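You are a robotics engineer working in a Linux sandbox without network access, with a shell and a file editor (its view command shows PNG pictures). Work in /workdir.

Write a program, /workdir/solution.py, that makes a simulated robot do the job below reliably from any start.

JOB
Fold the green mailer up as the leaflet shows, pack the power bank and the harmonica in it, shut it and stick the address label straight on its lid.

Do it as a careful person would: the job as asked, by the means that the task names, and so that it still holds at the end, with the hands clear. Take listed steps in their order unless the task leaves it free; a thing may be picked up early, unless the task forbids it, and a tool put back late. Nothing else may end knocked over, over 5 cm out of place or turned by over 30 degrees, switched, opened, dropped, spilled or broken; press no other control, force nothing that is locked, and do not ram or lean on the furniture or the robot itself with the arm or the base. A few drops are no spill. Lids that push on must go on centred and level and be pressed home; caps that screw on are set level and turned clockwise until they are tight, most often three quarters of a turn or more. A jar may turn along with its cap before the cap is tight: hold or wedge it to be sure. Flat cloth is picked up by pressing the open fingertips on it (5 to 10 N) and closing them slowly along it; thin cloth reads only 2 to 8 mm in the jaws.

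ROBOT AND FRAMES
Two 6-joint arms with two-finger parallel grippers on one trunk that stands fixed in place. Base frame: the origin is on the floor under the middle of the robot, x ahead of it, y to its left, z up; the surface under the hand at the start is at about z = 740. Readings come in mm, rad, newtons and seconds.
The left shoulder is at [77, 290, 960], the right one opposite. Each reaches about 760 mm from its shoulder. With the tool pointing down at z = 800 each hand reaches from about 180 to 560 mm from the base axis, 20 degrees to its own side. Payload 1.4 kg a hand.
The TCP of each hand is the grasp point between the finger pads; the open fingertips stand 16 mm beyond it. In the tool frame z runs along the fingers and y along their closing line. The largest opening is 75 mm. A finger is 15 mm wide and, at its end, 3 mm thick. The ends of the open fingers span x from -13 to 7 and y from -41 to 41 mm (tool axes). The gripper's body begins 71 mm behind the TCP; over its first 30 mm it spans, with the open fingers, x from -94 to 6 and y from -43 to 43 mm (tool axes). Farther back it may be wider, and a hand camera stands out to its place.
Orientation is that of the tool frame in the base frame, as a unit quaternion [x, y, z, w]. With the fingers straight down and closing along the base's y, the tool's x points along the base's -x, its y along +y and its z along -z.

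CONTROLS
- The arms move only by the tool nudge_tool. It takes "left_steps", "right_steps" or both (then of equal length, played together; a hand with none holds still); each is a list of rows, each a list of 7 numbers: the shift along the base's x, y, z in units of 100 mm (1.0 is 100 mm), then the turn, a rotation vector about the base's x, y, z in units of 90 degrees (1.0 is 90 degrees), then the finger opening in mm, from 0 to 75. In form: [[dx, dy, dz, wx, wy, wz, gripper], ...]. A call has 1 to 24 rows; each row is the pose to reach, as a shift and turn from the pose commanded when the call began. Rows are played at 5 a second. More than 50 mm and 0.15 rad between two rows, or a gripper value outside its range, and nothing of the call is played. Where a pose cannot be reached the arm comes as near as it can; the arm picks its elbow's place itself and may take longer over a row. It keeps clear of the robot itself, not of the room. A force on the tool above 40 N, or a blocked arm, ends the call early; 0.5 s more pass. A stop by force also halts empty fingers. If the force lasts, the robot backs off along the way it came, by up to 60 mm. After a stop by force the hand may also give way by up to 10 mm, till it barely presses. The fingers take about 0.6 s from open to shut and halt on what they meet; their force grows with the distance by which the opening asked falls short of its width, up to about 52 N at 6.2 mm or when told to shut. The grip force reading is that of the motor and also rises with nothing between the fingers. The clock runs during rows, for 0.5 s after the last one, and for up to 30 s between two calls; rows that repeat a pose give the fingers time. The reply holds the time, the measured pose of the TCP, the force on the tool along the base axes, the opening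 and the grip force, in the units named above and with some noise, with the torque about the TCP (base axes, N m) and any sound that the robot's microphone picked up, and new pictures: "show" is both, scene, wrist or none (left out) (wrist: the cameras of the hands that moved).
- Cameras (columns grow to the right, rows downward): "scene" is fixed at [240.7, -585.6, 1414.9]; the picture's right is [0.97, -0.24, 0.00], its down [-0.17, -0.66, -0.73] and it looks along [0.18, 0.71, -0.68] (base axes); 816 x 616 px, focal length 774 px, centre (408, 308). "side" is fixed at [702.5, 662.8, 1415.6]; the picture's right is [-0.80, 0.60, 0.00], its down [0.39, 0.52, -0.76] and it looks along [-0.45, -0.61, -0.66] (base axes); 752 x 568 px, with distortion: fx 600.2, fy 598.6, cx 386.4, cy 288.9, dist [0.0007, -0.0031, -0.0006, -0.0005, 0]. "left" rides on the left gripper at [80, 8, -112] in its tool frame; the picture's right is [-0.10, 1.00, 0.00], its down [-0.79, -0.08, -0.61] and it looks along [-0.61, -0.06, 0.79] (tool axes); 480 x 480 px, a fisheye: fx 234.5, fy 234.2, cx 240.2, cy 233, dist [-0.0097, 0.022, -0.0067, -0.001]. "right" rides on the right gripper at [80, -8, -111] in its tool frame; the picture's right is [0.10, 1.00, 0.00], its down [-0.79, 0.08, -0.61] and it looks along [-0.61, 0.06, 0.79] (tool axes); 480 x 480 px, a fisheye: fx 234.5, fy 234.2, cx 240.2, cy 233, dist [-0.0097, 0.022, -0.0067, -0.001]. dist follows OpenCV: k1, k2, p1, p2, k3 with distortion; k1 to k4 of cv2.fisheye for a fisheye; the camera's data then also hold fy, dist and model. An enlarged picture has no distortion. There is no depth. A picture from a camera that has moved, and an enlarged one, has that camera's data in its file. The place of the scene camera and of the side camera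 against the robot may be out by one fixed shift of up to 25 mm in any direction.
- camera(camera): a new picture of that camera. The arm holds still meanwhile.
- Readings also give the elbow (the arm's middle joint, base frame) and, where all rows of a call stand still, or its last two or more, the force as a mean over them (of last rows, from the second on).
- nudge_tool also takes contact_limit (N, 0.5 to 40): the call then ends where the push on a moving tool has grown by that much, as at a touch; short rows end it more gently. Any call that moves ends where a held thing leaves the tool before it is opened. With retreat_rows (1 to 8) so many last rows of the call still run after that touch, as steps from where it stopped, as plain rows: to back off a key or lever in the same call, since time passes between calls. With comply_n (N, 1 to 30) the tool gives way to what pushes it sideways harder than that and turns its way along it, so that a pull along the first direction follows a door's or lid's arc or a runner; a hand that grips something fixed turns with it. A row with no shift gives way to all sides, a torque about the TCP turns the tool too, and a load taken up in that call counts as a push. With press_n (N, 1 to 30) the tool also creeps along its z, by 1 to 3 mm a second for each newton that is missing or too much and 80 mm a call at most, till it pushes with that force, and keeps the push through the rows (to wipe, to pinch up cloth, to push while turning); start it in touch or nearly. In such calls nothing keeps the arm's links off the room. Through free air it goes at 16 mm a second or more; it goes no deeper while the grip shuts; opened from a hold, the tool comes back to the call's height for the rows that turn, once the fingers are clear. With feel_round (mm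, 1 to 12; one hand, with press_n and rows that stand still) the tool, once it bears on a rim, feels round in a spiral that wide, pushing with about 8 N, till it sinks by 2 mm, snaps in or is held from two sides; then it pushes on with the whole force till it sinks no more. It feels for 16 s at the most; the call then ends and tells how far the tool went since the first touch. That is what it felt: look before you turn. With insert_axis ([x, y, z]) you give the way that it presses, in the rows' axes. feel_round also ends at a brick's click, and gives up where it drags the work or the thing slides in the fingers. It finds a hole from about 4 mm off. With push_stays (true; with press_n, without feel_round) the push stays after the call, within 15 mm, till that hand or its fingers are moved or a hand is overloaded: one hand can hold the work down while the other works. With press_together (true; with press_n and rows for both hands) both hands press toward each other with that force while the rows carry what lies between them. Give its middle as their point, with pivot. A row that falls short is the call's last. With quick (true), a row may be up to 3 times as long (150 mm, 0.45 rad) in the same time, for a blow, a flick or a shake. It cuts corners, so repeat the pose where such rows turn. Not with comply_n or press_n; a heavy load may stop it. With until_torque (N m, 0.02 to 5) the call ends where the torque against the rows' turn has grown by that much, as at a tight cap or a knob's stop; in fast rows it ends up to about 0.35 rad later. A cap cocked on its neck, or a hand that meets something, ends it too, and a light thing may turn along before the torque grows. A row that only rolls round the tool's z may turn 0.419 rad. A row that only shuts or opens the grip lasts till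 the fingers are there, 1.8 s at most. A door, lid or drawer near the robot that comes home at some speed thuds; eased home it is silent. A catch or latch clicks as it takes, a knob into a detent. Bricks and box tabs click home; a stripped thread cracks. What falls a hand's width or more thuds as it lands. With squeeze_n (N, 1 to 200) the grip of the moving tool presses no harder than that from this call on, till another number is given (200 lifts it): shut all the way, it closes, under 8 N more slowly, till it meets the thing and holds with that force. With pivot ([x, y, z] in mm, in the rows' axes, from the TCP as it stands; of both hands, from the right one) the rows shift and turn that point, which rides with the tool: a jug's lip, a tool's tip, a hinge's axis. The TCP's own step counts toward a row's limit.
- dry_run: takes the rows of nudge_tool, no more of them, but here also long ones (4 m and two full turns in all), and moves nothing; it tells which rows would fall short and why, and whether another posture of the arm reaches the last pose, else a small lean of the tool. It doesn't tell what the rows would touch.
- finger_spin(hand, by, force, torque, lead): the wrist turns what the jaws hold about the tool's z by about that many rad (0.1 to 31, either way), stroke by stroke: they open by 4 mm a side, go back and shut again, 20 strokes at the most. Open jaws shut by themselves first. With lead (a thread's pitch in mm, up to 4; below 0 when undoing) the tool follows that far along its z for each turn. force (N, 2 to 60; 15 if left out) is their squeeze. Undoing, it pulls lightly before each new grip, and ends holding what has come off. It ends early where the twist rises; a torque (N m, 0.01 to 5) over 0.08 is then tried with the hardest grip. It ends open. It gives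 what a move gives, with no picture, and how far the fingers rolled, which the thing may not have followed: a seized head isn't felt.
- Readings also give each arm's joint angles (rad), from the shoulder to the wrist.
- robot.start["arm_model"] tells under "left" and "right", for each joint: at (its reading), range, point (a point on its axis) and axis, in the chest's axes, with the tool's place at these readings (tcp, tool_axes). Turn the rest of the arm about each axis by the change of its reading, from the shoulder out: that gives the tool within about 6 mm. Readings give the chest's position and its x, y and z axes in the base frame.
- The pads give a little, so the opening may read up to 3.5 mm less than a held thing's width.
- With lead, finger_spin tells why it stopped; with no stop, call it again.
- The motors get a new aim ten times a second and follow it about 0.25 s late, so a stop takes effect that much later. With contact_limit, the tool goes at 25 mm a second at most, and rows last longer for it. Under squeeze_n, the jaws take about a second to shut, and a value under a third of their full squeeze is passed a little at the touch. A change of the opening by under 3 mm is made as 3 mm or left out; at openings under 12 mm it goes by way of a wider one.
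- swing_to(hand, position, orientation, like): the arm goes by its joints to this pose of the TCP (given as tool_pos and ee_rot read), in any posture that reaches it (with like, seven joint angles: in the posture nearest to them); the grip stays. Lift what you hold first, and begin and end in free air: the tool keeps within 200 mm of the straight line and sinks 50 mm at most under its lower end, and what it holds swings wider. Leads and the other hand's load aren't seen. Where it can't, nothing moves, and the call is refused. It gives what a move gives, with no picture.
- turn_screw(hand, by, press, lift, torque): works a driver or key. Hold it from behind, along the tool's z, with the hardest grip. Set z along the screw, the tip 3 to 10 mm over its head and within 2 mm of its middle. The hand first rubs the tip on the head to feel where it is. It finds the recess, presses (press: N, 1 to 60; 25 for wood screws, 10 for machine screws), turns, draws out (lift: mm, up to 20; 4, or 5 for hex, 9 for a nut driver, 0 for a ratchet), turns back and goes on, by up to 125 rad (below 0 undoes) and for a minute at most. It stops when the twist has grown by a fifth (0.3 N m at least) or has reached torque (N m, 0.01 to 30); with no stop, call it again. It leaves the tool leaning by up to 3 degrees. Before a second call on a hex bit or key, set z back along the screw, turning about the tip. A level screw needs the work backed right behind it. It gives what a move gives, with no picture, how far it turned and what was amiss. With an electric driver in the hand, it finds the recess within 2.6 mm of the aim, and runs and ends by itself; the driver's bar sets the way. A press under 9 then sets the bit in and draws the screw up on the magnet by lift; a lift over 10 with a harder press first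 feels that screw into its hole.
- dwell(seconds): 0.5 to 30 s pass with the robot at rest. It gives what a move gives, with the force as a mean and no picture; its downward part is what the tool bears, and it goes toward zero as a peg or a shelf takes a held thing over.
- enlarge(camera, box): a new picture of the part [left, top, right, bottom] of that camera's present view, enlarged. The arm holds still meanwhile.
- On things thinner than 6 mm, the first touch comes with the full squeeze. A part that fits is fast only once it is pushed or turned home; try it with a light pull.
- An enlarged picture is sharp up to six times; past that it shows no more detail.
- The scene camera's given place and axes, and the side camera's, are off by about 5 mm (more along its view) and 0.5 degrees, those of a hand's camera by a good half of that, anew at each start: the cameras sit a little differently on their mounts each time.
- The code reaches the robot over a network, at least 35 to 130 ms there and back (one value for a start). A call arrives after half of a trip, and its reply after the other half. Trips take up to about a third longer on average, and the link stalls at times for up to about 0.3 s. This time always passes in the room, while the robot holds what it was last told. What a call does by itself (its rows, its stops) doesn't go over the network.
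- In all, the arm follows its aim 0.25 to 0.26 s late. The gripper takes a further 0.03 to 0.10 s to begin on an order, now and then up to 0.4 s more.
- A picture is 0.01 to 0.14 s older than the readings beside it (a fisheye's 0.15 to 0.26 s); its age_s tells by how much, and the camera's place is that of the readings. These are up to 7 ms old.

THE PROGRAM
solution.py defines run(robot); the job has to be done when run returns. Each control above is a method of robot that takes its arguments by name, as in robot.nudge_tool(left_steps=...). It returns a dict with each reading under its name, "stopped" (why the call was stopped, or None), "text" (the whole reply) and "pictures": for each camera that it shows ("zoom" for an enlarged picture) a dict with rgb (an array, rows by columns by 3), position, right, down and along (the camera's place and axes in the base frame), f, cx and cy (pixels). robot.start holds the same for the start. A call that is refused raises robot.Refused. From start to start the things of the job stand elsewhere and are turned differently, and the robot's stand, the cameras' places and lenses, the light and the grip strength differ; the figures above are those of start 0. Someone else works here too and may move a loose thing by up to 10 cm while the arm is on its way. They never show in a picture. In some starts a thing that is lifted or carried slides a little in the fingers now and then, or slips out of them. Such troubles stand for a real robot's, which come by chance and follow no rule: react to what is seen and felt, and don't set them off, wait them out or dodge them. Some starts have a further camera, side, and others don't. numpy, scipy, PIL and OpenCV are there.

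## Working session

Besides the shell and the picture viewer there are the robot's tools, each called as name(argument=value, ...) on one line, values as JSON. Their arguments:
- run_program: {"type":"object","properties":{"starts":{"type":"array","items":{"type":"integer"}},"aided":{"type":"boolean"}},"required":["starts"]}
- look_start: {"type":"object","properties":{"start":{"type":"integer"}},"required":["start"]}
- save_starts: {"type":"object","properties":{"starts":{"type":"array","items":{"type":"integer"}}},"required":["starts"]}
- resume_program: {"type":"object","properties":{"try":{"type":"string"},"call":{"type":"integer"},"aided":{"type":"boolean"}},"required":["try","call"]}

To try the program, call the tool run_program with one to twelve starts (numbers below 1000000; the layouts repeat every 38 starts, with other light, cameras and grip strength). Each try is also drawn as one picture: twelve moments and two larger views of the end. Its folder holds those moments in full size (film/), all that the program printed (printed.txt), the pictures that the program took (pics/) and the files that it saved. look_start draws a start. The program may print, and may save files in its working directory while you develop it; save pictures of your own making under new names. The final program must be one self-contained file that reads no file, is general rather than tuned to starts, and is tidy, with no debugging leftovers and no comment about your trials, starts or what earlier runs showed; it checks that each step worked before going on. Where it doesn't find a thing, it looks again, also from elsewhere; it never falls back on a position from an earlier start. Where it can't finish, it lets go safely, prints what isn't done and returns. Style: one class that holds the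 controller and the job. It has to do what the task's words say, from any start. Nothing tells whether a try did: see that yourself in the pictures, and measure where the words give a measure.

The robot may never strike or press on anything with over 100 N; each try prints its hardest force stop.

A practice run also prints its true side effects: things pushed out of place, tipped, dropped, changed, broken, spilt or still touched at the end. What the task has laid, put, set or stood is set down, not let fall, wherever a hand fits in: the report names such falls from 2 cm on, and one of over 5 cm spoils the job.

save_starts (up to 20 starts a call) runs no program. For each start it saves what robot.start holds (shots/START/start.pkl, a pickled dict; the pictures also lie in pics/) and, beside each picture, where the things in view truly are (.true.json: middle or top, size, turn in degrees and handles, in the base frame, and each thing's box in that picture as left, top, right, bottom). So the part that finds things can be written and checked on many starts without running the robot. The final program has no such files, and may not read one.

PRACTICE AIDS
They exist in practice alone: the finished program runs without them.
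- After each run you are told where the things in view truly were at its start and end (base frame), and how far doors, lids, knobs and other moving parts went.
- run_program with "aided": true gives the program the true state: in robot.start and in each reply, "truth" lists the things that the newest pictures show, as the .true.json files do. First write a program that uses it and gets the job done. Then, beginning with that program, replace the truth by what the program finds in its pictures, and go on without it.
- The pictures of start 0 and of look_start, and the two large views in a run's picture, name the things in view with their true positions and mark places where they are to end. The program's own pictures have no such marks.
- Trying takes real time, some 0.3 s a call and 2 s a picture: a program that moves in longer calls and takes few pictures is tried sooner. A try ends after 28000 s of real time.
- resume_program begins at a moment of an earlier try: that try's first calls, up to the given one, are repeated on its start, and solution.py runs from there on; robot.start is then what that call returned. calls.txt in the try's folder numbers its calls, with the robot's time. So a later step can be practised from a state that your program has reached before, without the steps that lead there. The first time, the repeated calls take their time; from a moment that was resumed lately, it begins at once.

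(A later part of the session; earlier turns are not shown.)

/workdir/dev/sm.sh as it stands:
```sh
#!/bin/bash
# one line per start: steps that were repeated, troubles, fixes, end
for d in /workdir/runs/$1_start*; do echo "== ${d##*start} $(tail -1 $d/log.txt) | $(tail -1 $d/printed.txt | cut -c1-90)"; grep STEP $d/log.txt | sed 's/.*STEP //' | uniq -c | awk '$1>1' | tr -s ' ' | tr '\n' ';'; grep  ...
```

```bash
cd /workdir; sed -n 286,620p dev/job.py
```

```text
                self.obstacles["feeder"] = (placed(place) @ frame([0, 29, 30]), np.array([68, 78, 53.0]))
        return score > 0.4

    def search(self, name):
        """Looks for a thing from one place after another."""
        for hand in HANDS[::-1] if name == "label" else HANDS:
            aside = -SIDE[hand] * self.state[57] + 270
            for x, y, heading in ((340, 0, 180), (470, 30, 185), (280, 170, 215), (200, 280, 240), (400, 190, 200)):
                pose = self.upright(hand, self.above(hand, x, max(aside, 240) + y, 930, 0)[:3, 3])
                if self.ease_of(hand, pose, 75) > 0:
                    self.move(hand, pose, opening=75, rest=2)
                    if self.spot(name, [self.look(hand)]):
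                        return
            self.park(hand)
        raise Unfinished(f"the {name} is not in sight")

    def sight(self, hand, name):
        """Measures a thing's place from where the hand is, and tells how far off it was (None: it isn't there)."""
        view, before = self.look(hand), self.places[name]
        found = self.fit_thing(name, view, before) or self.spot(name, [view]) and self.fit_thing(name, view, self.places[name])
        if not found:
            return None
        self.places[name], self.rise = found
        return np.linalg.norm([*(found[0] - before)[:2], wrapped(2 * (found[0][2] - before[2])) / 2])

    # ---- making room

    def ease_of(self, hand, pose, opening):
        """How much room the arm has in a pose, to its joints' ends (degrees) and to the things around."""
        q, miss = self.motors_for(hand, pose, self.joints[hand])
        limits, balls = self.model[hand]["range"], self.arm_balls(hand, q, opening)
        gap = min(block_gaps(block, balls)[0].min() for block in self.blocks(hand))
        return min((q - limits[:, 0]).min() / DEG - 1, (limits[:, 1] - q).min() / DEG - 1, q[2] / DEG - 50, gap) - max(miss - 1, 0)

    def site(self, stage, hand, x, before):
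        """The best place for the mailer in a stage that a hand does, its cost, and the table that the stage takes up."""
        zones = [(rectangle(*zone[:4]) * [SIDE[hand], 1], zone[4]) for zone in ROOM[stage]]
        points = np.array([(*(a + s * (b - a)), z) for outline, z in zones for a, b in zip(outline, np.roll(outline, 1, 0))
                           for s in np.arange(0, 1, 40 / max(np.linalg.norm(b - a), 40))])
        places = np.stack(np.meshgrid(x + np.arange(-40, 81, 10), np.arange(-220, 181, 10), np.arange(-102, -77, 3)), -1).reshape(-1, 3)
        flat = laid(points[:, :2], places)
        balls = np.c_[flat.reshape(-1, 2), np.tile(points[:, 2] + TABLE, len(places)), np.zeros(flat[..., 0].size)]
        cost = shortfall(places[:, 0], x, 16) + ((places[:, 0] - x) / 50) ** 2 + (places[:, 1] / 110) ** 2 + (places[:, 1] / 165) ** 8
        cost += ((places[:, 2] + 90) / 7) ** 2 + (((places - before)[:, :2] / 160) ** 2).sum(1)
        for block in self.obstacles.values():
            cost += shortfall(block_gaps(block, balls)[0].reshape(len(places), -1).min(1), 10, 6)
        cost += shortfall(on_map(self.table, laid(rectangle(-215, 215, -60, 60), places)).min(1), 10, 8)
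        best = cost.argmin()
        return places[best].astype(float), cost[best], drawn([laid(outline, places[best]) for outline, z in zones if z < 30])

    def plan(self):
        """Chooses where each stage is done, and the hand that starts the back wall."""
        self.sites = {}
        self.sites["walls"], cost, self.needed = self.site("walls", "right", 400, [400, 0, 0])
        choices = {hand: self.site("back", hand, 345, self.sites["walls"]) for hand in HANDS}
        self.first = min(HANDS, key=lambda hand: choices[hand][1] + 2 * (hand == "right"))
        self.sites["back"], self.needed = choices[self.first][0], self.needed | choices[self.first][2]
        costs, before = [cost, choices[self.first][1]], self.sites["walls"]
        for hand in HANDS:
            self.sites[hand], cost, taken = self.site("side", hand, 395, before)
            before, self.needed = self.sites[hand], self.needed | taken
            costs.append(cost)
        self.sites["lid"], cost, _ = self.site("lid", "right", 390, before)
        self.trace("plan", None, self.first, *self.sites.values(), costs + [cost])

    def route(self, goal):
        """Places, in small steps, by which the flat blank gets to a goal without touching anything."""
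        def path(shift, spin, wait, shares):
            centres = ends[0] + np.outer(shares, ends[1] - ends[0]) + np.outer(np.minimum(4 * np.minimum(shares, 1 - shares), 1), shift)
            yaws = here[2] + spin * np.clip((shares - wait) / (1 - 2 * wait), 0, 1)
            return np.c_[laid(-PIVOT, np.c_[centres, yaws]), yaws]

        def cost(choice):
            places = path(*choice, np.linspace(0, 1, 25)[1:])
            points, centres = laid(rim, places), laid(PIVOT, places)
            return (shortfall(on_map(room, points).min(1), 22, 6) + 0.3 * (on_map(items, points).min(1) < 15)
                    + shortfall(on_map(self.table, points).min(1), 0, 50) + shortfall(points[..., 0].min(1), 110, 15)
                    + shortfall(centres[:, 0], 340, 40) + shortfall(-centres[:, 0], -480, 40) + (centres[:, 1] / 300) ** 2
                    ).mean() + np.linalg.norm(choice[0]) / 200 + abs(choice[1]) / 90 + choice[2] / 5

        here = self.state[BOX_AT]
        ends, spin = laid(PIVOT, [here, goal]), wrapped(goal[2] - here[2])
        rim = np.array([a + s * (b - a) for outline in BLANK for a, b in zip(outline, np.roll(outline, 1, 0)) for s in (0, 0.5)])
        blocked = self.behind | drawn([self.footprint("label")])
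        room, items = distance_from(blocked) - distance_from(1 - blocked), distance_from(drawn(map(self.footprint, ITEMS)))
        size = min((np.linalg.norm(ends[1] - ends[0]) + 4 * abs(spin)) / 250, 1) ** 2
        best = min((((x * size, y * size), angle, wait) for x in range(-120, 121, 30) for y in range(-180, 181, 30)
                    for angle in (spin, spin - 360 * np.sign(spin)) for wait in (0, 0.25)), key=cost)
        length = np.linalg.norm(ends[1] - ends[0]) + 4 * np.linalg.norm(best[0]) + 3 * abs(best[1]) / (1 - 2 * best[2])
        self.trace("route", None, best[0], best[1], best[2], cost(best))
        return path(*best, np.linspace(0, 1, int(length / 9) + 3))

    def touch_points(self, path, points):
        """Two of some points on the mailer by which the hands can lead it along a path, and how awkward they are."""
        world = laid(points, path[np.linspace(0, len(path) - 1, 6).astype(int)])
        room = distance_from(self.behind) + 35, distance_from(drawn([self.footprint("label")]))
        cost = (shortfall(world[..., 0], 260, 15) + shortfall(on_map(self.table, world), 20, 5)
                + shortfall(on_map(np.minimum(*room), world), 85, 12))
        left, right = ((cost + shortfall(-np.linalg.norm(world - self.model[hand]["point"][0, :2], axis=-1), -500, 25)).max(0) for hand in HANDS)
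        cost = left[:, None] + right + shortfall((world[:, :, None, 1] - world[:, None, :, 1]).min(0), 170, 12)
        cost += shortfall(np.linalg.norm(points[:, None] - points, axis=-1), 290, 130) + (((points[:, None] + points) / 300) ** 2).sum(-1) / 2
        return dict(zip(HANDS, points[list(np.unravel_index(cost.argmin(), cost.shape))])), cost.min()

    def slide(self, path, points, height=CARD, force=7.0):
        """Slides the mailer along a path under one fingertip of each hand."""
        places = {hand: np.c_[laid(points[hand], path), np.full(len(path), TABLE + height)] for hand in HANDS}
        poses, pulls = {hand: [self.upright(hand, place) for place in places[hand]] for hand in HANDS}, {}
        for hand in HANDS:
            self.move(hand, frame(UP * 120) @ poses[hand][0], frame(UP * 30) @ poses[hand][0], opening=0, step=35)
        for hand in HANDS:
            self.press(hand, poses[hand][0], force)
            poses[hand] = frame((self.tip(hand)[:3, 3] - places[hand][0]) * [1, 1, 0]) @ poses[hand]
            pulls[hand] = 0.33 * force * unit(np.gradient(places[hand], axis=0))
        for _ in range(5):
            self.play({hand: [(pose, 0, pull - force * UP) for pose, pull in zip(poses[hand], pulls[hand])] for hand in HANDS}, False)
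            misses = {hand: (poses[hand][-1] - self.tip(hand))[:3, 3] * [1, 1, 0] for hand in HANDS}
            self.trace("slid", "left", *misses.values())
            if np.linalg.norm(list(misses.values()), axis=1).max() < 3:
                break
            for hand in HANDS:
                poses[hand], pulls[hand] = poses[hand][-1:], [np.clip(pulls[hand][-1] + 0.15 * misses[hand], -0.6 * force, 0.6 * force)]
        self.play({hand: [(self.tip(hand), 0, -force * share * UP) for share in (1, 0.5, 0)]
                   + [(frame(UP * z) @ self.tip(hand), 0, None) for z in (5, 15)] for hand in HANDS}, False)
        self.load = dict.fromkeys(HANDS, 0.0)
        self.state[BOX_AT] = path[-1]
        self.loosen(12, 5)

    def bring(self):
        """Makes room, and brings the flat blank to where the folding starts."""
        goal = self.sites["back"]
        points = np.stack(np.meshgrid(np.arange(-210, 211, 15), np.arange(-105, 271, 15)), -1).reshape(-1, 2)
        points = points[np.all([np.any([inside(outline, points + step) for outline in BLANK], 0)
                                for step in rectangle(-12, 12, -12, 12)], 0) & (abs(abs(points[:, 0]) - 97) > 12)]
        for slack in (12, 12, 12, 14, 16, 18, 20, 23, 26, 30):
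            path = self.route(goal)
            needed = self.needed | drawn([outline for panel in BLANK for outline in laid(panel, path)])
            for name in ITEMS:
                self.put_aside(name, needed)
            miss = self.state[BOX_AT] - goal
            if np.linalg.norm(miss[:2]) < slack and abs(wrapped(miss[2])) < 0.3 * slack:
                self.state[58] = goal[2] + wrapped(miss[2])
                return
            path = path[abs(path[:, 2] - path[0, 2]) < 68]
            while (found := self.touch_points(path, points))[1] > 2.5 and len(path) > 6:
                path = path[:int(0.8 * len(path))]
            self.trace("stroke", None, path[-1], *found[0].values(), found[1])
            self.slide(path, found[0])
            for hand in HANDS:
                self.move(hand, frame(UP * 60) @ self.goal[hand], self.upright(hand, [*self.goal[hand][:2, 3], TABLE + 170]), rest=2)
            if not any([self.find_blank(self.look(hand)) for hand in HANDS]):
                raise Unfinished("the flat mailer is lost from sight")
            self.trace("blank", None, self.state[BOX_AT])
            for hand in HANDS:
                self.park(hand)
        raise Unfinished("the flat mailer does not slide into place")

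    # ---- carrying the things to pack

    def grasp(self, place, lean, height=TABLE):
        """The pose that takes a thing across its width, with the wrist leaning along it."""
        return hold_at((*place[:2], height + 3), place[2]) @ frame(axes=turn(np.array([0, -lean, 0]) * DEG))

    def best_grasp(self, name, leans, place=None):
        """The easiest way to take a thing: the ease, the hand, the half turn and the lean."""
        place = self.places[name] if place is None else place
        hand = "left" if place[1] > self.state[57] else "right"
        return max((min(self.ease_of(hand, frame(UP * z) @ self.grasp(place + [0, 0, flip], lean), 72) for z in (0, 90)) - abs(lean) / 10,
                    hand, flip, lean) for flip in (0, 180) for lean in leans)

    def draw_in(self, name, leans):
        """Pulls a thing that is too far out to be taken toward the robot, with the open fingers behind it."""
        place = self.places[name]
        ease, hand, _, _ = self.best_grasp(name, leans)
        out = place[:2] - self.model[hand]["point"][0, :2]
        if ease > 0 or np.linalg.norm(out) < 470:
            return
        heading = place[2] + 90 * np.sign(out @ laid(np.array([0, -1.0]), [0, 0, place[2]]))
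        way = np.r_[np.cos(heading * DEG), np.sin(heading * DEG), 0]
        length = next((length for length in range(30, 150, 15) if self.best_grasp(name, leans, place + length * way)[0] > 8), 150)
        pose, reach = self.grasp([*place[:2], heading], 35, TABLE + 4), THINGS[name][1] + 18
        behind = frame(-(reach + 16) * way) @ pose
        self.trace("draw in", None, name, length)
        self.move(hand, frame(UP * 80 + 60 * way) @ behind, frame(UP * 35) @ behind, opening=50)
        self.move(hand, behind, step=10)
        self.settle(hand, 2)
        self.move(hand, frame((length - reach) * way) @ pose, step=6, push=1.5 * way)
        self.move(hand, frame((length - reach - 15) * way) @ pose, frame((length - reach - 15) * way + UP * 110) @ pose, step=12, rest=2)
        self.places[name] = place + length * way
        if self.sight(hand, name) is None:
            self.search(name)

    def holds(self, hand, name):
        return abs(self.reply[f"{hand}_opening"] - WIDTH[name] + 1) < 4.5

    def fetch(self, name, leans):
        """Takes a thing off the table. Returns the hand that holds it and that hand's lean."""
        for _ in range(6):
            self.draw_in(name, leans)
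            _, hand, flip, lean = self.best_grasp(name, leans)
            heading, opening = self.places[name][2] + flip, min(WIDTH[name] + 32, 75)
            for height, tolerance in ((110, 25), (45, 7)):
                pose = self.grasp([*self.places[name][:2], heading + wrapped(2 * (self.places[name][2] - heading)) / 2], lean)
                self.move(hand, frame(UP * height) @ pose, opening=opening, step=height / 4, rest=2)
                self.settle(hand, height / 20)
                off = self.sight(hand, name)
                if off is None or off > tolerance:
                    break
            else:
                pose = self.grasp([*self.places[name][:2], heading + wrapped(2 * (self.places[name][2] - heading)) / 2], lean, TABLE + min(self.rise, 0))
                self.move(hand, frame(UP * 8) @ pose, step=12)
                self.settle(hand, 2)
                self.play({hand: [(pose, width, -UP) for width in (opening, opening, WIDTH[name] + 8, WIDTH[name], 0, 0, 0)]}, False)
                self.carried[hand] = name, pose
                self.move(hand, frame(UP * 15) @ pose, step=8, push=2 * UP)
                self.trace("gripped", hand, self.reply[f"{hand}_opening"])
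                if self.holds(hand, name):
                    return hand, lean
                self.move(hand, frame(UP * 3) @ pose, step=8, free=False)
                self.move(hand, self.goal[hand], opening=opening, rest=2, free=False)
                del self.carried[hand]
            self.move(hand, frame(UP * 110) @ pose)
            if off is None:
                self.search(name)
        raise Unfinished(f"the {name} cannot be taken")

    def lay(self, hand, name, pose):
        """Sets down the thing in the hand, and tells whether it was still there."""
        self.move(hand, frame(UP * 10) @ pose, step=12, free=False, rest=0)
        self.move(hand, pose, step=3, push=-3 * UP)
        held = self.holds(hand, name)
        self.trace("laid", hand, self.reply[f"{hand}_opening"])
        if held and self.tip(hand)[2, 3] > pose[2, 3] + (24 if self.boxed else 14):
            raise Unfinished(f"the {name} bears on something")
        self.carried.pop(hand, None)
        self.move(hand, pose, opening=WIDTH[name] + 12, rest=2, free=False)
        return held

    def put_aside(self, name, needed):
        """Moves a thing to a free place if it lies on the cells that are needed, or too awkwardly to be packed."""
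        lean, gap = PACKING[name][3], distance_from(needed)
        for _ in range(3):
            place = self.places[name]
            if gap[drawn([self.footprint(name)]) > 0].min() > 10 and self.best_grasp(name, [lean])[0] > -lean / 10:
                return
            others = distance_from(drawn([self.footprint(other, 60 * (other == "label")) for other in self.places if other != name]))
            side = 1 if place[1] > self.state[57] else -1
            cost = (shortfall(gap, 78, 5) + shortfall(self.table, 60, 8) + shortfall(others, 75, 8) + shortfall(distance_from(self.behind), 95, 10)
                    + shortfall(GRID[..., 0], 330, 50) + shortfall(-np.linalg.norm(GRID - [80, 290 * side], axis=2), -460, 30)
                    + np.linalg.norm(GRID - place[:2], axis=2) / 200)[::4, ::4]
            spots = [np.r_[GRID[::4, ::4].reshape(-1, 2)[k], yaw] for k in cost.argsort(None)[:40:3] for yaw in (45, 90, 135)]
            hand, lean_now = self.fetch(name, (0, -25, 25, 38))
            spot, flip = next(((spot, flip) for spot in spots for flip in (0, 180)
                               if all(self.ease_of(hand, self.grasp(spot + [0, 0, flip], angle), 72) > 3 for angle in (lean, lean_now))),
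                              (spots[1], 0))
            pose = self.grasp(spot + [0, 0, flip], lean_now)
            self.trace("aside", None, name, spot)
            self.move(hand, frame(UP * 30) @ self.goal[hand], frame(UP * 45) @ pose, step=20, free=False)
            held = self.lay(hand, name, pose)
            self.places[name] = spot
            self.move(hand, frame(UP * 110) @ pose, step=15, rest=2)
            if self.sight(hand, name) is None or not held:
                self.search(name)
            self.park(hand)

    # ---- the steps

    def start_back(self, hand):
        """Bends a back ear up a little, slides a finger under it, and raises the back wall."""
        opening, attitude = 42, (-90, 62, 0)
        angle = self.lift(hand, 156.2, 89, 56, [(0, -90, -3, -10), (60, -90, 10, -10)], 41)
        self.creased(f"{hand} back ear", angle)

        def pose(x, z=0.0, angle=0.0):
            c, s = np.cos(angle * DEG), np.sin(angle * DEG)
            return self.finger_pose(hand, (x, 58.9 + 47 * c, 2.5 + z + 47 * s), attitude, opening, min(angle + 3, 32))

        def row(angle):
            way = self.toward(hand, [0, -np.sin(angle * DEG), np.cos(angle * DEG)])
            return pose(93, 0, angle), opening, way, self.toward(hand, [-2, 0, 0])

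        self.move(hand, pose(190, 60), opening=opening)
        self.move(hand, pose(168, 9), step=15)
        self.settle(hand, 1.5)
        self.move(hand, pose(168, -1), step=3, push=-4 * UP)
        self.trace("down", hand, self.finger(hand))
        rows = [(pose(x, -1), opening, self.toward(hand, [np.interp(x, [100, 125], [-6, -1]), 0, np.interp(x, [105, 135], [-2, -4])]))
                for x in range(162, 100, -6)]
        rows += [(pose(x, 0, angle), opening, self.toward(hand, [angle / 4 - 6, 0, angle / 2.5]))
                 for x, angle in ((99, 2), (96, 4), (93, 7), (93, 10), (93, 14))]
        self.play({hand: rows}, False)
        self.trace("wedged", hand, self.finger(hand))
        push, behind = self.drive(hand, row, np.arange(16, 41, 4), 7, 11, chunk=3)
        self.trace("lifted", hand, self.finger(hand))
        self.creased("back", 36)
        self.release(hand, row, np.arange(32, 3, -7), push)
        self.move(hand, pose(175, 2), pose(190, 40), step=15, free=False)

    def sweep_back(self, hand, angle, wait=0):
        path = [(0, 120, 190, 5, -90, 54, -14), (35, 104, 190, 5, -90, 53, -12), (60, 102, 190, 5, -90, 50, -10),
                (97, 102, 190, 5, -90, 45, -4), (128, 70, 185, 5, -90, 40, -3), (144, 65, 112, 5, -90, 35, -2),
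                (170, 65, 106, 5, -90, 30, 0)]
        self.sweep(hand, "back", "lid", path, angle, 1.5, 12, 14, 156, 156, wait)
        if wait:
            self.state[[FOLD_AT[f"{side} back ear"] for side in HANDS]] = -24
        else:
            self.creased(f"{hand} wing", 42)

    def start_front(self, hand, place):
        """Rocks the mailer onto its lid, takes the raised front wall, carries it to a place and turns it up."""
        other, tilt = OTHER[hand], self.fold("back")

        def on_lid(angle):
            return self.riding("back", self.at(other, (50, 150, CARD), -60, 15, -25), {"back": 0}, {"back": angle})[:3, 3]

        def pose(angle, raised=0.0):
            c, s = np.cos(angle * DEG), np.sin(angle * DEG)
            return self.at(hand, (66, -58.9 - 32 * c, raised + 1.5 + 32 * s), 0, 0, angle - 90)

        axes = self.at(other, (0, 0, 0), -15, 20, -8)[:3, :3]
        self.move(other, frame(on_lid(tilt + 10) + 30 * UP, axes), opening=0)
        self.move(other, *[frame(on_lid(angle), axes) for angle in np.linspace(tilt + 10, 12, 4)], step=10, free=False, rest=0)
        self.press(other, frame(on_lid(0), axes), 8)
        self.trace("tipped", other)
        tilt -= 3
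        pinch = self.at(hand, (66, 58.9 - 150 * np.cos(tilt * DEG), 1.5 + 150 * np.sin(tilt * DEG)), 0, 0, -32)
        taken = self.take(hand, pinch, 48, 13)
        if not taken:
            self.drop(hand)
        self.ease(other, frame(UP * 60) @ self.tip(other))
        self.ready(other)
        if not taken:
            self.hold(hand, (45, -15), PINS["middle"][1], 8, over=110)
            return self.let_go(hand)
        self.move(hand, pose(68, 50), pose(80, 22), step=8, free=False, rest=0)
        self.state[BOX_AT] = place
```

```bash
cd /workdir; sed -n 620,955p dev/job.py
```

```text
        self.state[BOX_AT] = place
        self.move(hand, pose(85, 12), pose(95), pose(105), pose(115), step=8, push=-4 * UP)
        self.trace("turned", hand, self.finger(hand))
        self.creased("front", 110)
        self.move(hand, *[pose(angle) for angle in range(105, 59, -15)], step=10, free=False)
        self.drop(hand)

    def crease_front(self, hand):
        def row(angle):
            c, s = np.cos(angle * DEG), np.sin(angle * DEG)
            attitude = between(angle, [(45, 0, 8, -40), (90, 0, 20, -32), (150, 0, 24, -22)])
            pose = self.at(hand, (62, -58.9 - 49 * c - 4 * s, 1.5 + 49 * s - 4 * c), *attitude)
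            return pose, 0, self.toward(hand, [0, s, c]), 0

        first = self.fold("front") - 22
        self.move(hand, frame(self.toward(hand, [0, -18, 50])) @ row(first)[0], opening=0)
        self.move(hand, frame(self.toward(hand, [0, -18, 0])) @ row(first)[0], row(first)[0], step=10)
        push, behind = self.drive(hand, row, np.linspace(first + 4, 159, 28), 0.5, 11)
        self.robot.dwell(seconds=5)
        self.trace("swept", hand, self.finger(hand))
        self.creased("front", 160)
        self.state[[FOLD_AT[f"{side} front ear"] for side in HANDS]] = -34
        self.release(hand, row, np.arange(150, 65, -8), push)
        self.move(hand, frame(UP * 60) @ self.goal[hand], step=15)

    def crease_ear(self, hand, wall):
        paths = {"back": [(-20, 140, 75, 9, -90, 46, 2), (10, 140, 75, 8, -95, 44, 5), (40, 140, 75, 7, -95, 48, 0),
                          (70, 140, 75, 5, -105, 48, -16), (100, 140, 75, 5, -118, 46, -28), (125, 140, 74, 5, -130, 36, -38),
                          (150, 140, 73, 5, -138, 28, -42), (168, 140, 73, 5, -130, 18, -48)],
                 "front": [(-20, 140, -75, 12, -138, -8, -28), (10, 140, -75, 8, -140, -2, -32), (40, 140, -75, 5, -135, 12, -32),
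                           (70, 140, -75, 5, -135, 26, -30), (100, 140, -75, 5, -135, 36, -22), (125, 140, -74, 5, -138, 36, -10),
                           (150, 140, -73, 5, -148, 36, 2), (168, 140, -73, 5, -152, 30, 12)]}
        name = f"{hand} {wall} ear"
        self.sweep(hand, name, name, paths[wall], 165, 0.5, 2.5, 15, 175 if wall == "back" and self.fold(name) < 25 else None)

    def riding(self, name, pose, nominal, actual):
        """Carries a pose along with a panel from one set of fold angles to another."""
        return self.folded(actual)[name] @ inverse(self.folded(nominal)[name]) @ pose

    def front_grip(self, hand, angle=90.0):
        pose = self.at(hand, (62, -58.9, 42), 0, 38) if self.boxed else self.at(hand, (60, -58.9, 36), 0, 23)
        return self.riding("front", pose, {"front": 90}, {"front": angle})

    def take(self, hand, pose, opening=36, thickest=8):
        """Takes a panel between the fingers, and tells whether they hold it."""
        self.move(hand, frame(UP * 30) @ pose @ frame([0, 0, -45]), opening=opening)
        self.move(hand, pose @ frame([0, 0, -40]), step=15)
        self.settle(hand, 2)
        self.move(hand, pose, step=10)
        self.play({hand: [(pose, opening * share, None) for share in (0.7, 0.45, 0.2, 0, 0, 0)]}, False)
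        self.trace("taken", hand, self.reply[f"{hand}_opening"])
        return 1 < self.reply[f"{hand}_opening"] < thickest

    def drop(self, hand):
        """Opens the fingers where they are and draws them back."""
        self.ease(hand)
        self.move(hand, self.goal[hand], opening=np.clip(self.reply[f"{hand}_opening"] + 12, 30, 75), rest=2, free=False, squeeze_n=200)
        self.move(hand, self.goal[hand] @ frame([0, 0, -60]), step=12)

    def take_front(self, hand):
        """Takes the front wall between the fingers and sets it upright."""
        if not self.take(hand, self.front_grip(hand, self.fold("front"))):
            raise Unfinished("the front wall is not between the fingers")
        self.state[FOLD_AT["front"]] = 89
        self.set_down(hand)

    def set_down(self, hand, force=14):
        grip = self.front_grip(hand, 89)
        self.play({hand: self.track(hand, [grip], 6) + [(grip, 0, -force * share * UP) for share in (0.3, 0.6, 1)]}, False)
        self.load[hand] = force

    def raise_back(self, hand):
        """Sets the back wall upright by one of its ears."""
        name = f"{hand} back ear"

        def pose(wall, ear):
            return self.riding(name, self.at(hand, (99.9, 22, 28), -90, 0, -47), {"back": 90, name: 90}, {"back": wall, name: ear})

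        self.take(hand, pose(self.fold("back"), self.fold(name)))
        self.move(hand, *[pose(angle, 88) for angle in np.linspace(self.fold("back"), 92, 4)], step=5, push=-3 * UP)
        self.trace("back up", hand)
        self.move(hand, pose(87, 88), step=5, free=False)
        self.drop(hand)
        self.state[FOLD_AT["back"]] = rest_after(self.most["back"])

    def straighten_wing(self, hand):
        """Bends a wing back into the plane of the lid, which leans forward meanwhile to keep the wrist in its range."""
        names, grip = ("back", "lid", f"{hand} wing"), self.at(hand, (121, 58.9, 126), 0, 38, 0)

        def pose(angles):
            return self.riding(names[2], grip, dict(zip(names, (90, 0, 0))), dict(zip(names, angles)))

        start = [self.fold(name) for name in names]
        if self.take(hand, pose(start)):
            self.move(hand, *map(pose, np.linspace(start, (90, 9, -18), 4)), step=8, free=False)
            self.trace("wing back", hand)
            self.move(hand, pose((max(start[0], 80), 0, -4)), step=8, free=False)
            self.state[FOLD_AT[names[2]]] = 0
        self.drop(hand)

    def side_row(self, hand, total, back=0.0):
        """The row for a side whose three folds add up to the given angle: one finger rolls it, the other backs it."""
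        names = [f"{hand} {part}" for part in ("outer", "top", "inner")]
        path = [(8, 208, -22, 5, -90, 42, -8), (45, 210, -16, 5, -90, 38, -10), (90, 210, -8, 5, -90, 22, -15),
                (150, 210, -6, 3, -90, 0, -22), (180, 210, -6, 1.5, -90, 0, -24)]
        frames = self.folded({name: np.clip(total - 90 * k, -90 * (k == 0), 90) for k, name in enumerate(names)})
        x, y, off, *attitude = between(total, path)
        x, y, z = self.local(hand, apply(frames[names[2]], [x * SIDE[hand], y, -off]))
        opening = np.clip(np.interp(total, [200, 220], [118, 105]) - x, 0, 72)
        pose = self.at(hand, (x, y, max(z, 6)), *attitude)
        pose = pose @ frame([0, opening / 2 * np.sign(pose[:3, 1] @ self.toward(hand, [1, 0, 0])), -back])
        way = frames[names[2]][:3, 2] if total < 180 else -UP
        return pose, opening, way, self.toward(hand, [np.interp(total, [170, 200], [0, -1.5]), 0, 0])

    def carry(self, place, height):
        """Lifts the mailer by its front wall and takes it to a place."""
        hand = self.holder[0]
        self.ease(hand, frame(UP * height) @ self.front_grip(hand, 89), step=8)
        self.state[BOX_AT] = place
        self.move(hand, frame(UP * height) @ self.front_grip(hand, 89), step=10, free=False)
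        self.trace("box up", hand)

    def start_side(self, hand):
        """Sets the mailer down with a side flap on the free hand's fingers, and raises that flap."""
        other, row = OTHER[hand], functools.partial(self.side_row, hand)
        self.home = self.sites[hand]
        self.carry(self.home, 40)
        under = row(0)[0]
        outside = frame(self.toward(hand, [30, 0, 0])) @ under
        self.move(hand, frame(UP * 60) @ outside, opening=0)
        self.move(hand, outside, step=12)
        self.settle(hand, 2)
        self.move(hand, under, step=10)
        self.trace("under", hand)
        self.set_down(other)
        self.follow(other)
        self.trace("box down", other)
        push, _ = self.drive(hand, row, np.arange(6, 71, 4), 1.0, 6)
        self.creased(f"{hand} outer", 58)
        self.release(hand, row, np.arange(62, 16, -9), push)
        self.move(hand, row(16, 50)[0], frame(UP * 70) @ row(16, 50)[0], step=15, free=False)

    def rolled(self, hand):
        return self.fold(f"{hand} outer") > 75 and self.fold(f"{hand} top") + self.fold(f"{hand} inner") > 140

    def roll_side(self, hand):
        """Rolls a raised side over the ears and latches it."""
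        row, first = functools.partial(self.side_row, hand), max(self.fold(f"{hand} outer") - 12, 8)
        parts = [FOLD_AT[f"{hand} {part}"] for part in ("outer", "top", "inner")]
        if not self.rolled(hand):
            self.move(hand, frame(UP * 70) @ row(first, 50)[0], row(first, 50)[0], opening=0)
            self.move(hand, row(first)[0], step=12, rest=0)
            push, behind = self.drive(hand, row, np.arange(first, 262, 5), 1.0, 6)
            if behind > 22:
                self.ease(hand, frame(UP * 40) @ self.tip(hand))
                self.state[parts] = 48, 50, 10
                return
        else:
            self.move(hand, self.at(hand, (100, -6, 100), -90, 0, -24), opening=40)
            self.move(hand, self.at(hand, (100, -6, 40), -90, 0, -24), step=10)
        self.trace("rolled", hand)
        self.state[parts] = 90
        self.latch(hand)

    def latch(self, hand):
        """Pinches a rolled wall and draws the fingers down it till its tabs click."""
        def pose(z):
            return self.at(hand, (100, -6, z), -90, 0, -24)

        self.clicks = 0
        self.move(hand, pose(25), opening=14, push=-UP)
        for squeeze in (9, 12, 16):
            self.play({hand: [(pose(25), 0, -UP)] * 5}, False, squeeze_n=200)
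            self.trace("pinched", hand, self.reply[f"{hand}_opening"], self.reply["t"])
            self.play({hand: [(pose(21), 0, -force * UP) for force in (2, 4, 8, 12, 16, 16)]}, False, squeeze_n=squeeze)
            self.load[hand] = 16
            self.trace("drawn", hand, self.reply[f"{hand}_grip_force"], self.clicks)
            if self.clicks < 2:
                self.play({hand: [(pose(18), 0, -force * UP) for force in (19, 23, 23)]}, False)
                self.load[hand] = 23
                self.trace("drawn", hand, self.reply[f"{hand}_grip_force"], self.clicks)
            self.ease(hand)
            if self.clicks >= 2:
                break
            self.move(hand, self.goal[hand], pose(25), opening=13, step=5, free=False)
        self.latched[hand] += 1 + self.clicks
        self.move(hand, self.goal[hand], opening=30, rest=2, free=False, squeeze_n=200)
        self.move(hand, pose(85), step=15, rest=0)
        self.seat(hand)

    def seat(self, hand):
        """Presses the inner edge of a wall's top down with the flat of a finger."""
        def pose(z):
            return self.at(hand, (87, -12, z), -90, 58, -14)

        self.move(hand, pose(85), opening=0)
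        self.move(hand, pose(63), step=6, rest=0)
        self.play({hand: [(pose(60), 0, self.toward(hand, [-0.1 * f, 0, -f])) for f in (3, 7, 12, 17, 21, 21)]}, False)
        self.load[hand] = 21
        self.trace("seated", hand)
        self.ease(hand, pose(80))

    def follow(self, hand):
        """Takes the mailer's place from the hand that holds its front wall."""
        box = self.tip(hand) @ inverse(self.front_grip(hand, 89)) @ self.box()
        yaw = np.arctan2(box[1, 0], box[0, 0]) / DEG
        pinch = apply(inverse(self.box()), self.front_grip(hand, 89)[:3, 3])
        self.state[BOX_AT] = [*(self.tip(hand)[:3, 3] - turn(yaw * DEG * UP) @ pinch)[:2], yaw]

    def pack(self, name):
        """Lays a thing in the mailer."""
        x, y, heading, lean = PACKING[name]
        self.put_aside(name, drawn([laid(rectangle(-130, 130, -90, 110), self.state[BOX_AT])]))
        hand, _ = self.fetch(name, [lean])
        pose = self.grasp([*laid(np.array([x, y]), self.state[BOX_AT]), self.state[58] - 90 - SIDE[hand] * (heading + 90)], lean, TABLE + CARD + 1)

        def beside(out, front, up):
            return frame(self.toward(hand, [out - SIDE[hand] * x if out else 0, -front, up])) @ pose

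        self.move(hand, frame(UP * 30) @ self.goal[hand], beside(200, 25, 80), step=20, free=False)
        if self.holds(hand, name):
            self.move(hand, beside(130, 25, 80), beside(0, 20, 75), beside(0, 0, 68), step=20, free=False)
        if self.holds(hand, name):
            self.settle(hand, 2)
            if self.lay(hand, name, pose):
                self.places[name] = np.r_[pose[:2, 3], np.arctan2(pose[1, 0], pose[0, 0]) / DEG]
            self.move(hand, beside(0, 10, 75), step=12, rest=0)
        self.move(hand, beside(150, 30, 100))
        self.ready(hand)
        self.carried.pop(hand, None)
        if not self.packed(name):
            self.search(name)

    def packed(self, name):
        return inside(laid(rectangle(-90, 90, -55, 55), self.state[BOX_AT]), self.places[name][:2])

    def fold_tuck(self, hand):
        """Turns the tuck flap over between the fingers while the lid leans back to make room for the wrist."""
        def pose(lid, tuck):
            return self.riding("tuck", self.at(hand, (55, 58.9, 204), 0, 25, 0), {"lid": 0, "tuck": 0}, {"lid": lid, "tuck": tuck})

        start = pose(self.fold("lid"), self.fold("tuck"))
        lean = max(22 - self.fold("lid") - self.fold("tuck"), 0)
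        if not self.take(hand, frame(start[:3, 3], turn(self.box()[:3, 0] * lean * DEG) @ start[:3, :3]), 60):
            return self.drop(hand)
        way = [(self.fold("lid"), self.fold("tuck") + lean, 0), (-5, 50, 2), (-22, 88, 4.5), (-40, 116, 6), (-52, 130, 6),
               (-15, 85, 0), (10, 64, -1), (0, 62, 0)]
        for a, b in zip(way, way[1:]):
            rows = [(pose(lid, tuck), 0, self.folded({"lid": lid})["lid"][:3, 1:3] @ [-1.5, -push])
                    for lid, tuck, push in np.linspace(a, b, 6)[1:]]
            self.play({hand: rows}, False, rest=0)
            self.trace("tuck", hand, b)
        self.drop(hand)
        self.state[FOLD_AT["lid"]] = 0
        self.creased("tuck", 116)
        self.trace("tuck free", hand)

    def fold_wing(self, hand):
        """Rolls a wing onto the lid with one finger while the other backs the lid, and pinches the crease."""
        name = f"{hand} wing"
        lean = 11 * (self.fold(name) < 20)

        def row(angle, back=0.0):
            frames = self.folded({name: angle, "lid": self.fold("lid") + np.interp(angle, [-5, 15, 55, 85], [0, lean, lean, 0])})
            off, *attitude = between(angle, [(0, 5, 0, 50, 0), (70, 4, 0, 56, 0), (100, 2, 0, 60, 0), (150, 1.5, 0, 64, 0)])
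            x, y, z = self.local(hand, apply(frames[name], [np.interp(angle, [60, 120], [131, 124]) * SIDE[hand], 163, -off]))
            lid = self.local(hand, apply(frames["lid"], [0, 160, -1.5]))[1]
            opening = np.clip(lid + np.interp(angle, [105, 135], [12, 0]) - y, 0, 68)
            way = frames[name][:3, 2] if angle < 100 else self.toward(hand, [-1, 0, 0])
            return self.at(hand, (x, y + opening / 2, z), *attitude) @ frame([0, 0, -back]), opening, way, 0

        first = self.fold(name) - 20
        self.move(hand, row(first, 60)[0], opening=0)
        self.move(hand, row(first)[0], step=12, rest=0)
        push, behind = self.drive(hand, row, np.r_[np.arange(first + 5, 40, 4), np.arange(42, 162, 7)], 2.5, 6)
        self.trace("wing rolled", hand)
        self.play({hand: [(row(168)[0], 9, None)] * 4}, False)
        self.trace("wing pinched", hand, self.reply[f"{hand}_opening"])
        self.release(hand, row, np.arange(150, 85, -9), 0)
        self.move(hand, row(87, 60)[0], step=15, free=False)
        self.creased(name, 170)
        self.trace("wing free", hand)

    def tuck_row(self, hand, lid, tuck, out, off=3.0):
        """The row for shut fingers on the tuck flap's outside, the given way out from its crease."""
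        frames = self.folded({"lid": lid, "tuck": tuck})
        point = self.local(hand, apply(frames["tuck"], [12 * SIDE[hand], 231.2 + out, -off]))
        return self.at(hand, point, 0, 30, -26), 0, frames["tuck"][:3, 2], 0

    def crease_lid(self, hand):
        """Draws the lid down by the tuck flap, which stays outside, and lets it spring back."""
        def row(lid, off=3.0):
            pose, _, way, _ = self.tuck_row(hand, lid, rest + 2, np.interp(lid, [20, 60], [24, 14]), off)
            return pose, 0, way, -UP * np.interp(lid, [15, 35], [2.5, 1])

        rest, first = self.fold("tuck"), self.fold("lid")
        self.move(hand, self.at(hand, (150, 10, 205), 0, 30, -26), row(first, 35)[0], opening=0, rest=0)
        self.move(hand, row(first, 10)[0], step=8)
        push, behind = self.drive(hand, row, np.linspace(first, 66, 16), 1.0, 4)
        self.trace("lid drawn", hand, push, behind)
        self.creased("lid", 68)
        self.release(hand, row, np.linspace(62, 24, 7), push)
        self.move(hand, row(24, 25)[0], self.at(hand, (150, -20, 205), 0, 30, -26), free=False)
        self.trace("lid free", hand)

    def shut(self, hand):
        """One hand steers the tuck flap in while the other bears on the lid near its hinge, then presses the lid home."""
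        other, tuck_row = OTHER[hand], functools.partial(self.tuck_row, hand)

        def on_lid(key, angle, x, out, attitude, off=2.5):
            point = apply(self.folded({"lid": angle})["lid"], [x * SIDE[key], 116.7 + out, -off])
            return self.at(key, self.local(key, point), *attitude)

        def bearing(angle, force, off=2.5):
            return on_lid(other, angle, 5, 21, (-90, 36, 0), off), 0, self.toward(other, [0, -min(0.3 * force, 3), -force])

        def pressing(angle, off=2.5):
            return on_lid(hand, angle, 20, 100, (0, 30, -12), off), 0, -UP, 0

        rest, first = self.fold("tuck"), self.fold("lid")
        self.move(hand, self.at(hand, (150, -40, 205), 0, 30, -26), tuck_row(first, rest, 38, 35)[0], opening=0, rest=0)
        self.move(hand, tuck_row(first, rest, 38, 12)[0], step=8)
        self.settle(hand, 1.5)
        push, behind = self.drive(hand, lambda lid: tuck_row(lid, rest + 4, 38), np.linspace(first - 3, 50, 8), 1.0, 4)
        self.trace("lid drawn", hand, push, behind)
        self.state[FOLD_AT["lid"]] = 50
        self.move(other, self.at(other, (150, 50, 130), -90, 36, 0), bearing(50, 0, 30)[0], opening=0, rest=0)
        self.move(other, bearing(50, 0, 10)[0], step=8)
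        self.settle(other, 1.5)
        self.play({other: [bearing(50, 1, 6)] + [bearing(50, force) for force in (2, 4, 7)]}, False)
        self.trace("lid held", other)
        push, behind = self.drive(hand, lambda angle: tuck_row(50, angle, 38), np.linspace(rest + 8, 116, 12), push, 7)
        self.trace("tuck in", hand, push, behind)
        for lids in ((53, 56, 59), (62, 64, 66, 67)):
            rows = [tuck_row(lid, 116 - 0.4 * (lid - 50), 38) for lid in lids]
            self.play({hand: [(pose, 0, way * push - 1.5 * UP) for pose, _, way, _ in rows],
```

```bash
cd /workdir; bash dev/sm.sh 067; echo; grep -n "STEP shut" -A42 runs/067_start142/log.txt | head -150 | cut -c1-230
```

```text
== 126 END 825 1473.1 | The mailer is folded, packed, shut and labelled.
 3 latch the left side; 3 pack the harmonica;#578 t1032 TROUBLE a hand met something;#600 t1066 TROUBLE a hand met something;
== 130 END 828 1479.2 | The mailer is folded, packed, shut and labelled.

== 131 END 745 1323.8 | The mailer is folded, packed, shut and labelled.
 2 shut the lid;
== 132 END 138 284.5 | Stopped: the label is not in sight. Not done: placing the flat mailer, folding its front a
#36 t80 TROUBLE the label is not in sight;#82 t174 TROUBLE the label is not in sight;#128 t268 TROUBLE the label is not in sight;
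== 134 END 828 1475.4 | The mailer is folded, packed, shut and labelled.
 2 latch the left side;
== 135 END 787 1355.5 | The mailer is folded, packed, shut and labelled.

== 137 END 780 1373.1 | The mailer is folded, packed, shut and labelled.

== 138 END 701 1242.0 | The mailer is folded, packed, shut and labelled.

== 142 END 746 1323.6 | Stopped: could not shut the lid. Not done: shutting the lid, labelling.
 3 shut the lid;#22 t47 draw in power bank 90;
== 144 END 801 1427.7 | The mailer is folded, packed, shut and labelled.

== 149 END 847 1553.5 | The mailer is folded, packed, shut and labelled.
 3 latch the left side;
== 150 END 796 1430.5 | The mailer is folded, packed, shut and labelled.


332:#622 t1111 STEP shut the lid
333-     38.17 1.79 1.0 err [1.9 0.5 2.0] {tuck:68,lid:38,Rwing:92,Lwing:93} box(2, -10, 0, 0)
334-     50.0 -2.0 1.32 err [ 1.7  0.8 -1.8] {tuck:72,lid:51,Rwing:92,Lwing:93} box(2, -10, 0, 0)
335-#627 lid drawn 1.32 -2.0 err [ 1.7  0.8 -1.8] {tuck:72,lid:51,Rwing:92,Lwing:93} box(2, -10, 0, 0)
336-#633 lid held err [ 1.2  4.1 -4.2] {tuck:74,lid:52,Lwing:93,Rwing:92} box(2, -10, 0, 0)
337-     83.06 -0.74 1.32 err [ 2.0 -3.9 -4.7] {tuck:83,lid:55,Lwing:93,Rwing:92} box(2, -10, 0, 0)
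338-     99.53 2.09 1.19 err [ 1.4 -4.7 -3.9] {tuck:99,lid:56,Lwing:93,Rwing:92} box(2, -10, 0, 0)
339-     116.0 4.76 1.57 err [ 0.3 -5.8 -3.5] {tuck:116,lid:56,Rwing:92,Lwing:93} box(2, -10, 0, 0)
340-     116.0 4.51 2.42 err [ 0.0 -5.4 -3.2] {tuck:116,lid:56,Rwing:92,Lwing:93} box(2, -10, 0, 0)
341-     116.0 1.79 3.23 err [ 0.4 -2.4 -2.1] {tuck:121,lid:55,Rwing:92,Lwing:93} box(2, -10, 0, 0)
342-#638 tuck in 3.23 1.79 err [ 0.4 -2.4 -2.1] {tuck:121,lid:55,Rwing:92,Lwing:93} box(2, -10, 0, 0)
343-#639 both 59 err [ 4.5 -0.2 -2.0] {tuck:117,lid:56,Rwing:92,Lwing:93} box(2, -10, 0, 0)
344-#640 both 67 err [ 5.2  2.5 -2.3] {tuck:116,lid:62,Rwing:92,Lwing:93} box(2, -10, 0, 0)
345-#642 tuck left err [-1.1 -8.6 -1.3] {tuck:115,lid:25,Rwing:92,Lwing:93} box(2, -15, 1, 0)
346-     80 -14.63 3 err [ 10.6 -16.8 -14.6] {lid:40,tuck:112,Rwing:92,Lwing:93} box(2, -15, 1, 0)
347-     92 2.64 0.37 err [ 10.2 -10.7   2.6] {lid:43,tuck:113,Rwing:92,Lwing:93} box(2, -15, 1, 0)
348-     92 -0.34 0.84 err [  9.5 -14.0  -0.3] {lid:47,tuck:110,Rwing:92,Lwing:93} box(2, -15, 1, 2)
349-#645 lid down 0.84 -0.34 err [  9.5 -14.0  -0.3] {lid:47,tuck:110,Rwing:92,Lwing:93} box(2, -15, 1, 2)
350-#647 lid down err [ 3.3 -4.5 -5.7] {tuck:104,lid:40,Rwing:92} box(2, -3, 5, 0)
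351-#649 lid free err [ 2.5 -0.1 -2.0] {Lwing:92,Rwing:92,lid:22} box(3, -1, 6, 0)
352-#659 see [423.9   1.4 -84.4] moved [ 8.6 -1.1  5.3] {lid:28,tuck:64,Rwing:91,Lwing:91} 0.98 [103, 145, 133, 153] ERR [9.9 2.4 0.0] TRUE{'right top': 93, 'left top': 93}
353:#659 t1178 STEP shut the lid
354-     35.59 -1.58 1.0 err [ 3.9 -4.0 -2.4] {tuck:71,lid:37,Rwing:92,Lwing:92} box(1, -10, 0, 0)
355-     50.0 -0.07 0.72 err [ 3.4 -0.0 -0.1] {tuck:75,lid:48,Rwing:92,Lwing:92} box(1, -10, 0, 0)
356-#666 lid drawn 0.72 -0.07 err [ 3.4 -0.0 -0.1] {tuck:75,lid:48,Rwing:92,Lwing:92} box(1, -10, 0, 0)
357-#672 lid held err [ 3.5  7.7 -7.6] {tuck:77,lid:47,Lwing:92,Rwing:92} box(1, -10, 0, 0)
358-     83.85 0.53 0.72 err [ 3.5 -4.7 -3.6] {tuck:86,lid:51,Lwing:92,Rwing:92} box(1, -10, 0, 0)
359-     99.93 3.76 0.81 err [ 3.5 -6.5 -3.4] {tuck:100,lid:52,Rwing:92,Lwing:92} box(1, -10, 0, 0)
360-     116.0 6.27 1.49 err [ 1.2 -7.4 -3.0] {tuck:115,lid:52,Rwing:92,Lwing:92} box(1, -10, 0, 0)
361-     116.0 3.89 2.62 err [ 0.7 -4.5 -1.6] {tuck:119,lid:51,Rwing:92,Lwing:92} box(1, -10, 0, 0)
362-     116.0 2.31 3.32 err [ 0.3 -2.6 -0.8] {tuck:121,lid:50,Rwing:92,Lwing:92} box(1, -10, 0, 0)
363-     116.0 0.48 3.73 err [ 0.3 -0.4  0.2] {tuck:123,lid:49,Rwing:92,Lwing:92} box(1, -10, 0, 0)
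364-#678 tuck in 3.73 0.48 err [ 0.3 -0.4  0.2] {tuck:123,lid:49,Rwing:92,Lwing:92} box(1, -10, 0, 0)
365-#679 both 59 err [ 3.3  2.3 -0.1] {tuck:120,lid:50,Rwing:92,Lwing:92} box(1, -10, 0, 0)
366-#680 both 67 err [ 3.2 10.5  6.0] {lid:32,tuck:101,Rwing:92,Lwing:92} box(1, -13, 0, 0)
367-#682 tuck left err [-5.0 -7.5  1.4] {tuck:119,lid:24,Rwing:92,Lwing:92} box(2, -15, 0, 0)
368-     80 -11.97 3 err [  9.8 -18.6 -12.0] {lid:37,tuck:110,Rwing:92,Lwing:92} box(2, -15, 0, 0)
369-     92 -0.74 0.85 err [  6.7 -16.8  -0.7] {lid:41,tuck:111,Rwing:92,Lwing:92} box(2, -15, 0, 0)
370-#684 lid down 0.85 -0.74 err [  6.7 -16.8  -0.7] {lid:41,tuck:111,Rwing:92,Lwing:92} box(2, -15, 0, 0)
371-#686 lid down err [ 1.1 -8.0 -3.1] {tuck:96,lid:36,Rwing:92} box(1, -3, 6, 0)
372-#688 lid free err [ 2.0  0.1 -0.4] {Lwing:92,Rwing:92,lid:20} box(1, -2, 6, 0)
373-#698 see [431.8   1.3 -78.0] moved [ 7.8 -0.1  6.4] {lid:27,tuck:64,Rwing:89,Lwing:90} 0.98 [104, 157, 139, 138] ERR [ 9.8  1.3 -0.0] TRUE{'left top': 93, 'right top': 93}
374:#698 t1243 STEP shut the lid
375-     34.99 -2.58 1.0 err [ 1.9 -0.3 -2.7] {tuck:72,lid:38,Rwing:92,Lwing:92} box(0, -10, 0, 0)
376-     50.0 0.51 0.54 err [1.4 4.0 2.6] {tuck:73,lid:49,Rwing:92,Lwing:92} box(0, -10, 0, 0)
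377-#705 lid drawn 0.54 0.51 err [1.4 4.0 2.6] {tuck:73,lid:49,Rwing:92,Lwing:92} box(0, -10, 0, 0)
378-#711 lid held err [ 5.9  6.8 -6.0] {tuck:75,lid:49,Lwing:92,Rwing:92} box(0, -10, 0, 0)
379-     83.95 1.23 0.54 err [ 1.7 -3.5 -1.6] {tuck:82,lid:53,Lwing:92,Rwing:92} box(0, -10, 0, 0)
380-     99.97 3.68 0.76 err [ 0.8 -7.2 -4.8] {tuck:98,lid:56,Lwing:92,Rwing:92} box(0, -10, 0, 0)
381-     116.0 5.5 1.42 err [ 0.3 -6.8 -4.3] {tuck:116,lid:56,Rwing:92,Lwing:92} box(0, -10, 0, 0)
382-     116.0 3.25 2.41 err [ 1.1 -4.2 -3.2] {tuck:119,lid:55,Rwing:92,Lwing:92} box(0, -10, 0, 0)
383-     116.0 0.82 3.0 err [ 1.4 -1.3 -1.7] {tuck:123,lid:53,Rwing:92,Lwing:92} box(0, -10, 0, 0)
384-#716 tuck in 3.0 0.82 err [ 1.4 -1.3 -1.7] {tuck:123,lid:53,Rwing:92,Lwing:92} box(0, -10, 0, 0)
385-#717 both 59 err [ 4.6  0.9 -4.1] {tuck:119,lid:53,Rwing:92,Lwing:92} box(0, -10, 0, 0)
386-#718 both 67 err [ 3.4  4.7 -1.4] {tuck:112,lid:47,Rwing:92,Lwing:92} box(0, -11, 0, 0)
387-#720 tuck left err [-4.9 -6.6  0.3] {tuck:117,lid:23,Rwing:92,Lwing:92} box(0, -16, 1, 0)
388-     80 -12.8 3 err [  6.6 -17.3 -12.8] {lid:38,tuck:112,Rwing:92,Lwing:92} box(0, -16, 1, 0)
389-     92 1.96 0.7 err [  5.7 -14.7   2.0] {lid:42,tuck:112,Rwing:92,Lwing:92} box(0, -16, 1, 0)
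390-#722 lid down 0.7 1.96 err [  5.7 -14.7   2.0] {lid:42,tuck:112,Rwing:92,Lwing:92} box(0, -16, 1, 0)
391-#724 lid down err [ 2.5 -3.6 -4.1] {tuck:96,lid:36,Rwing:92} box(1, -1, 7, 0)
392-#726 lid free err [ 3.3 -0.1 -0.3] {Lwing:92,Rwing:92,lid:18} box(1, -1, 7, 0)
393-#736 see [441.1   1.8 -71.0] moved [9.4 0.6 7.0] {lid:27,tuck:64,Rwing:90,Lwing:90} 0.97 [102, 163, 139, 146] ERR [10.1  1.8 -0.1] TRUE{'left top': 93, 'right top': 93}
394-END 746 1323.6
```

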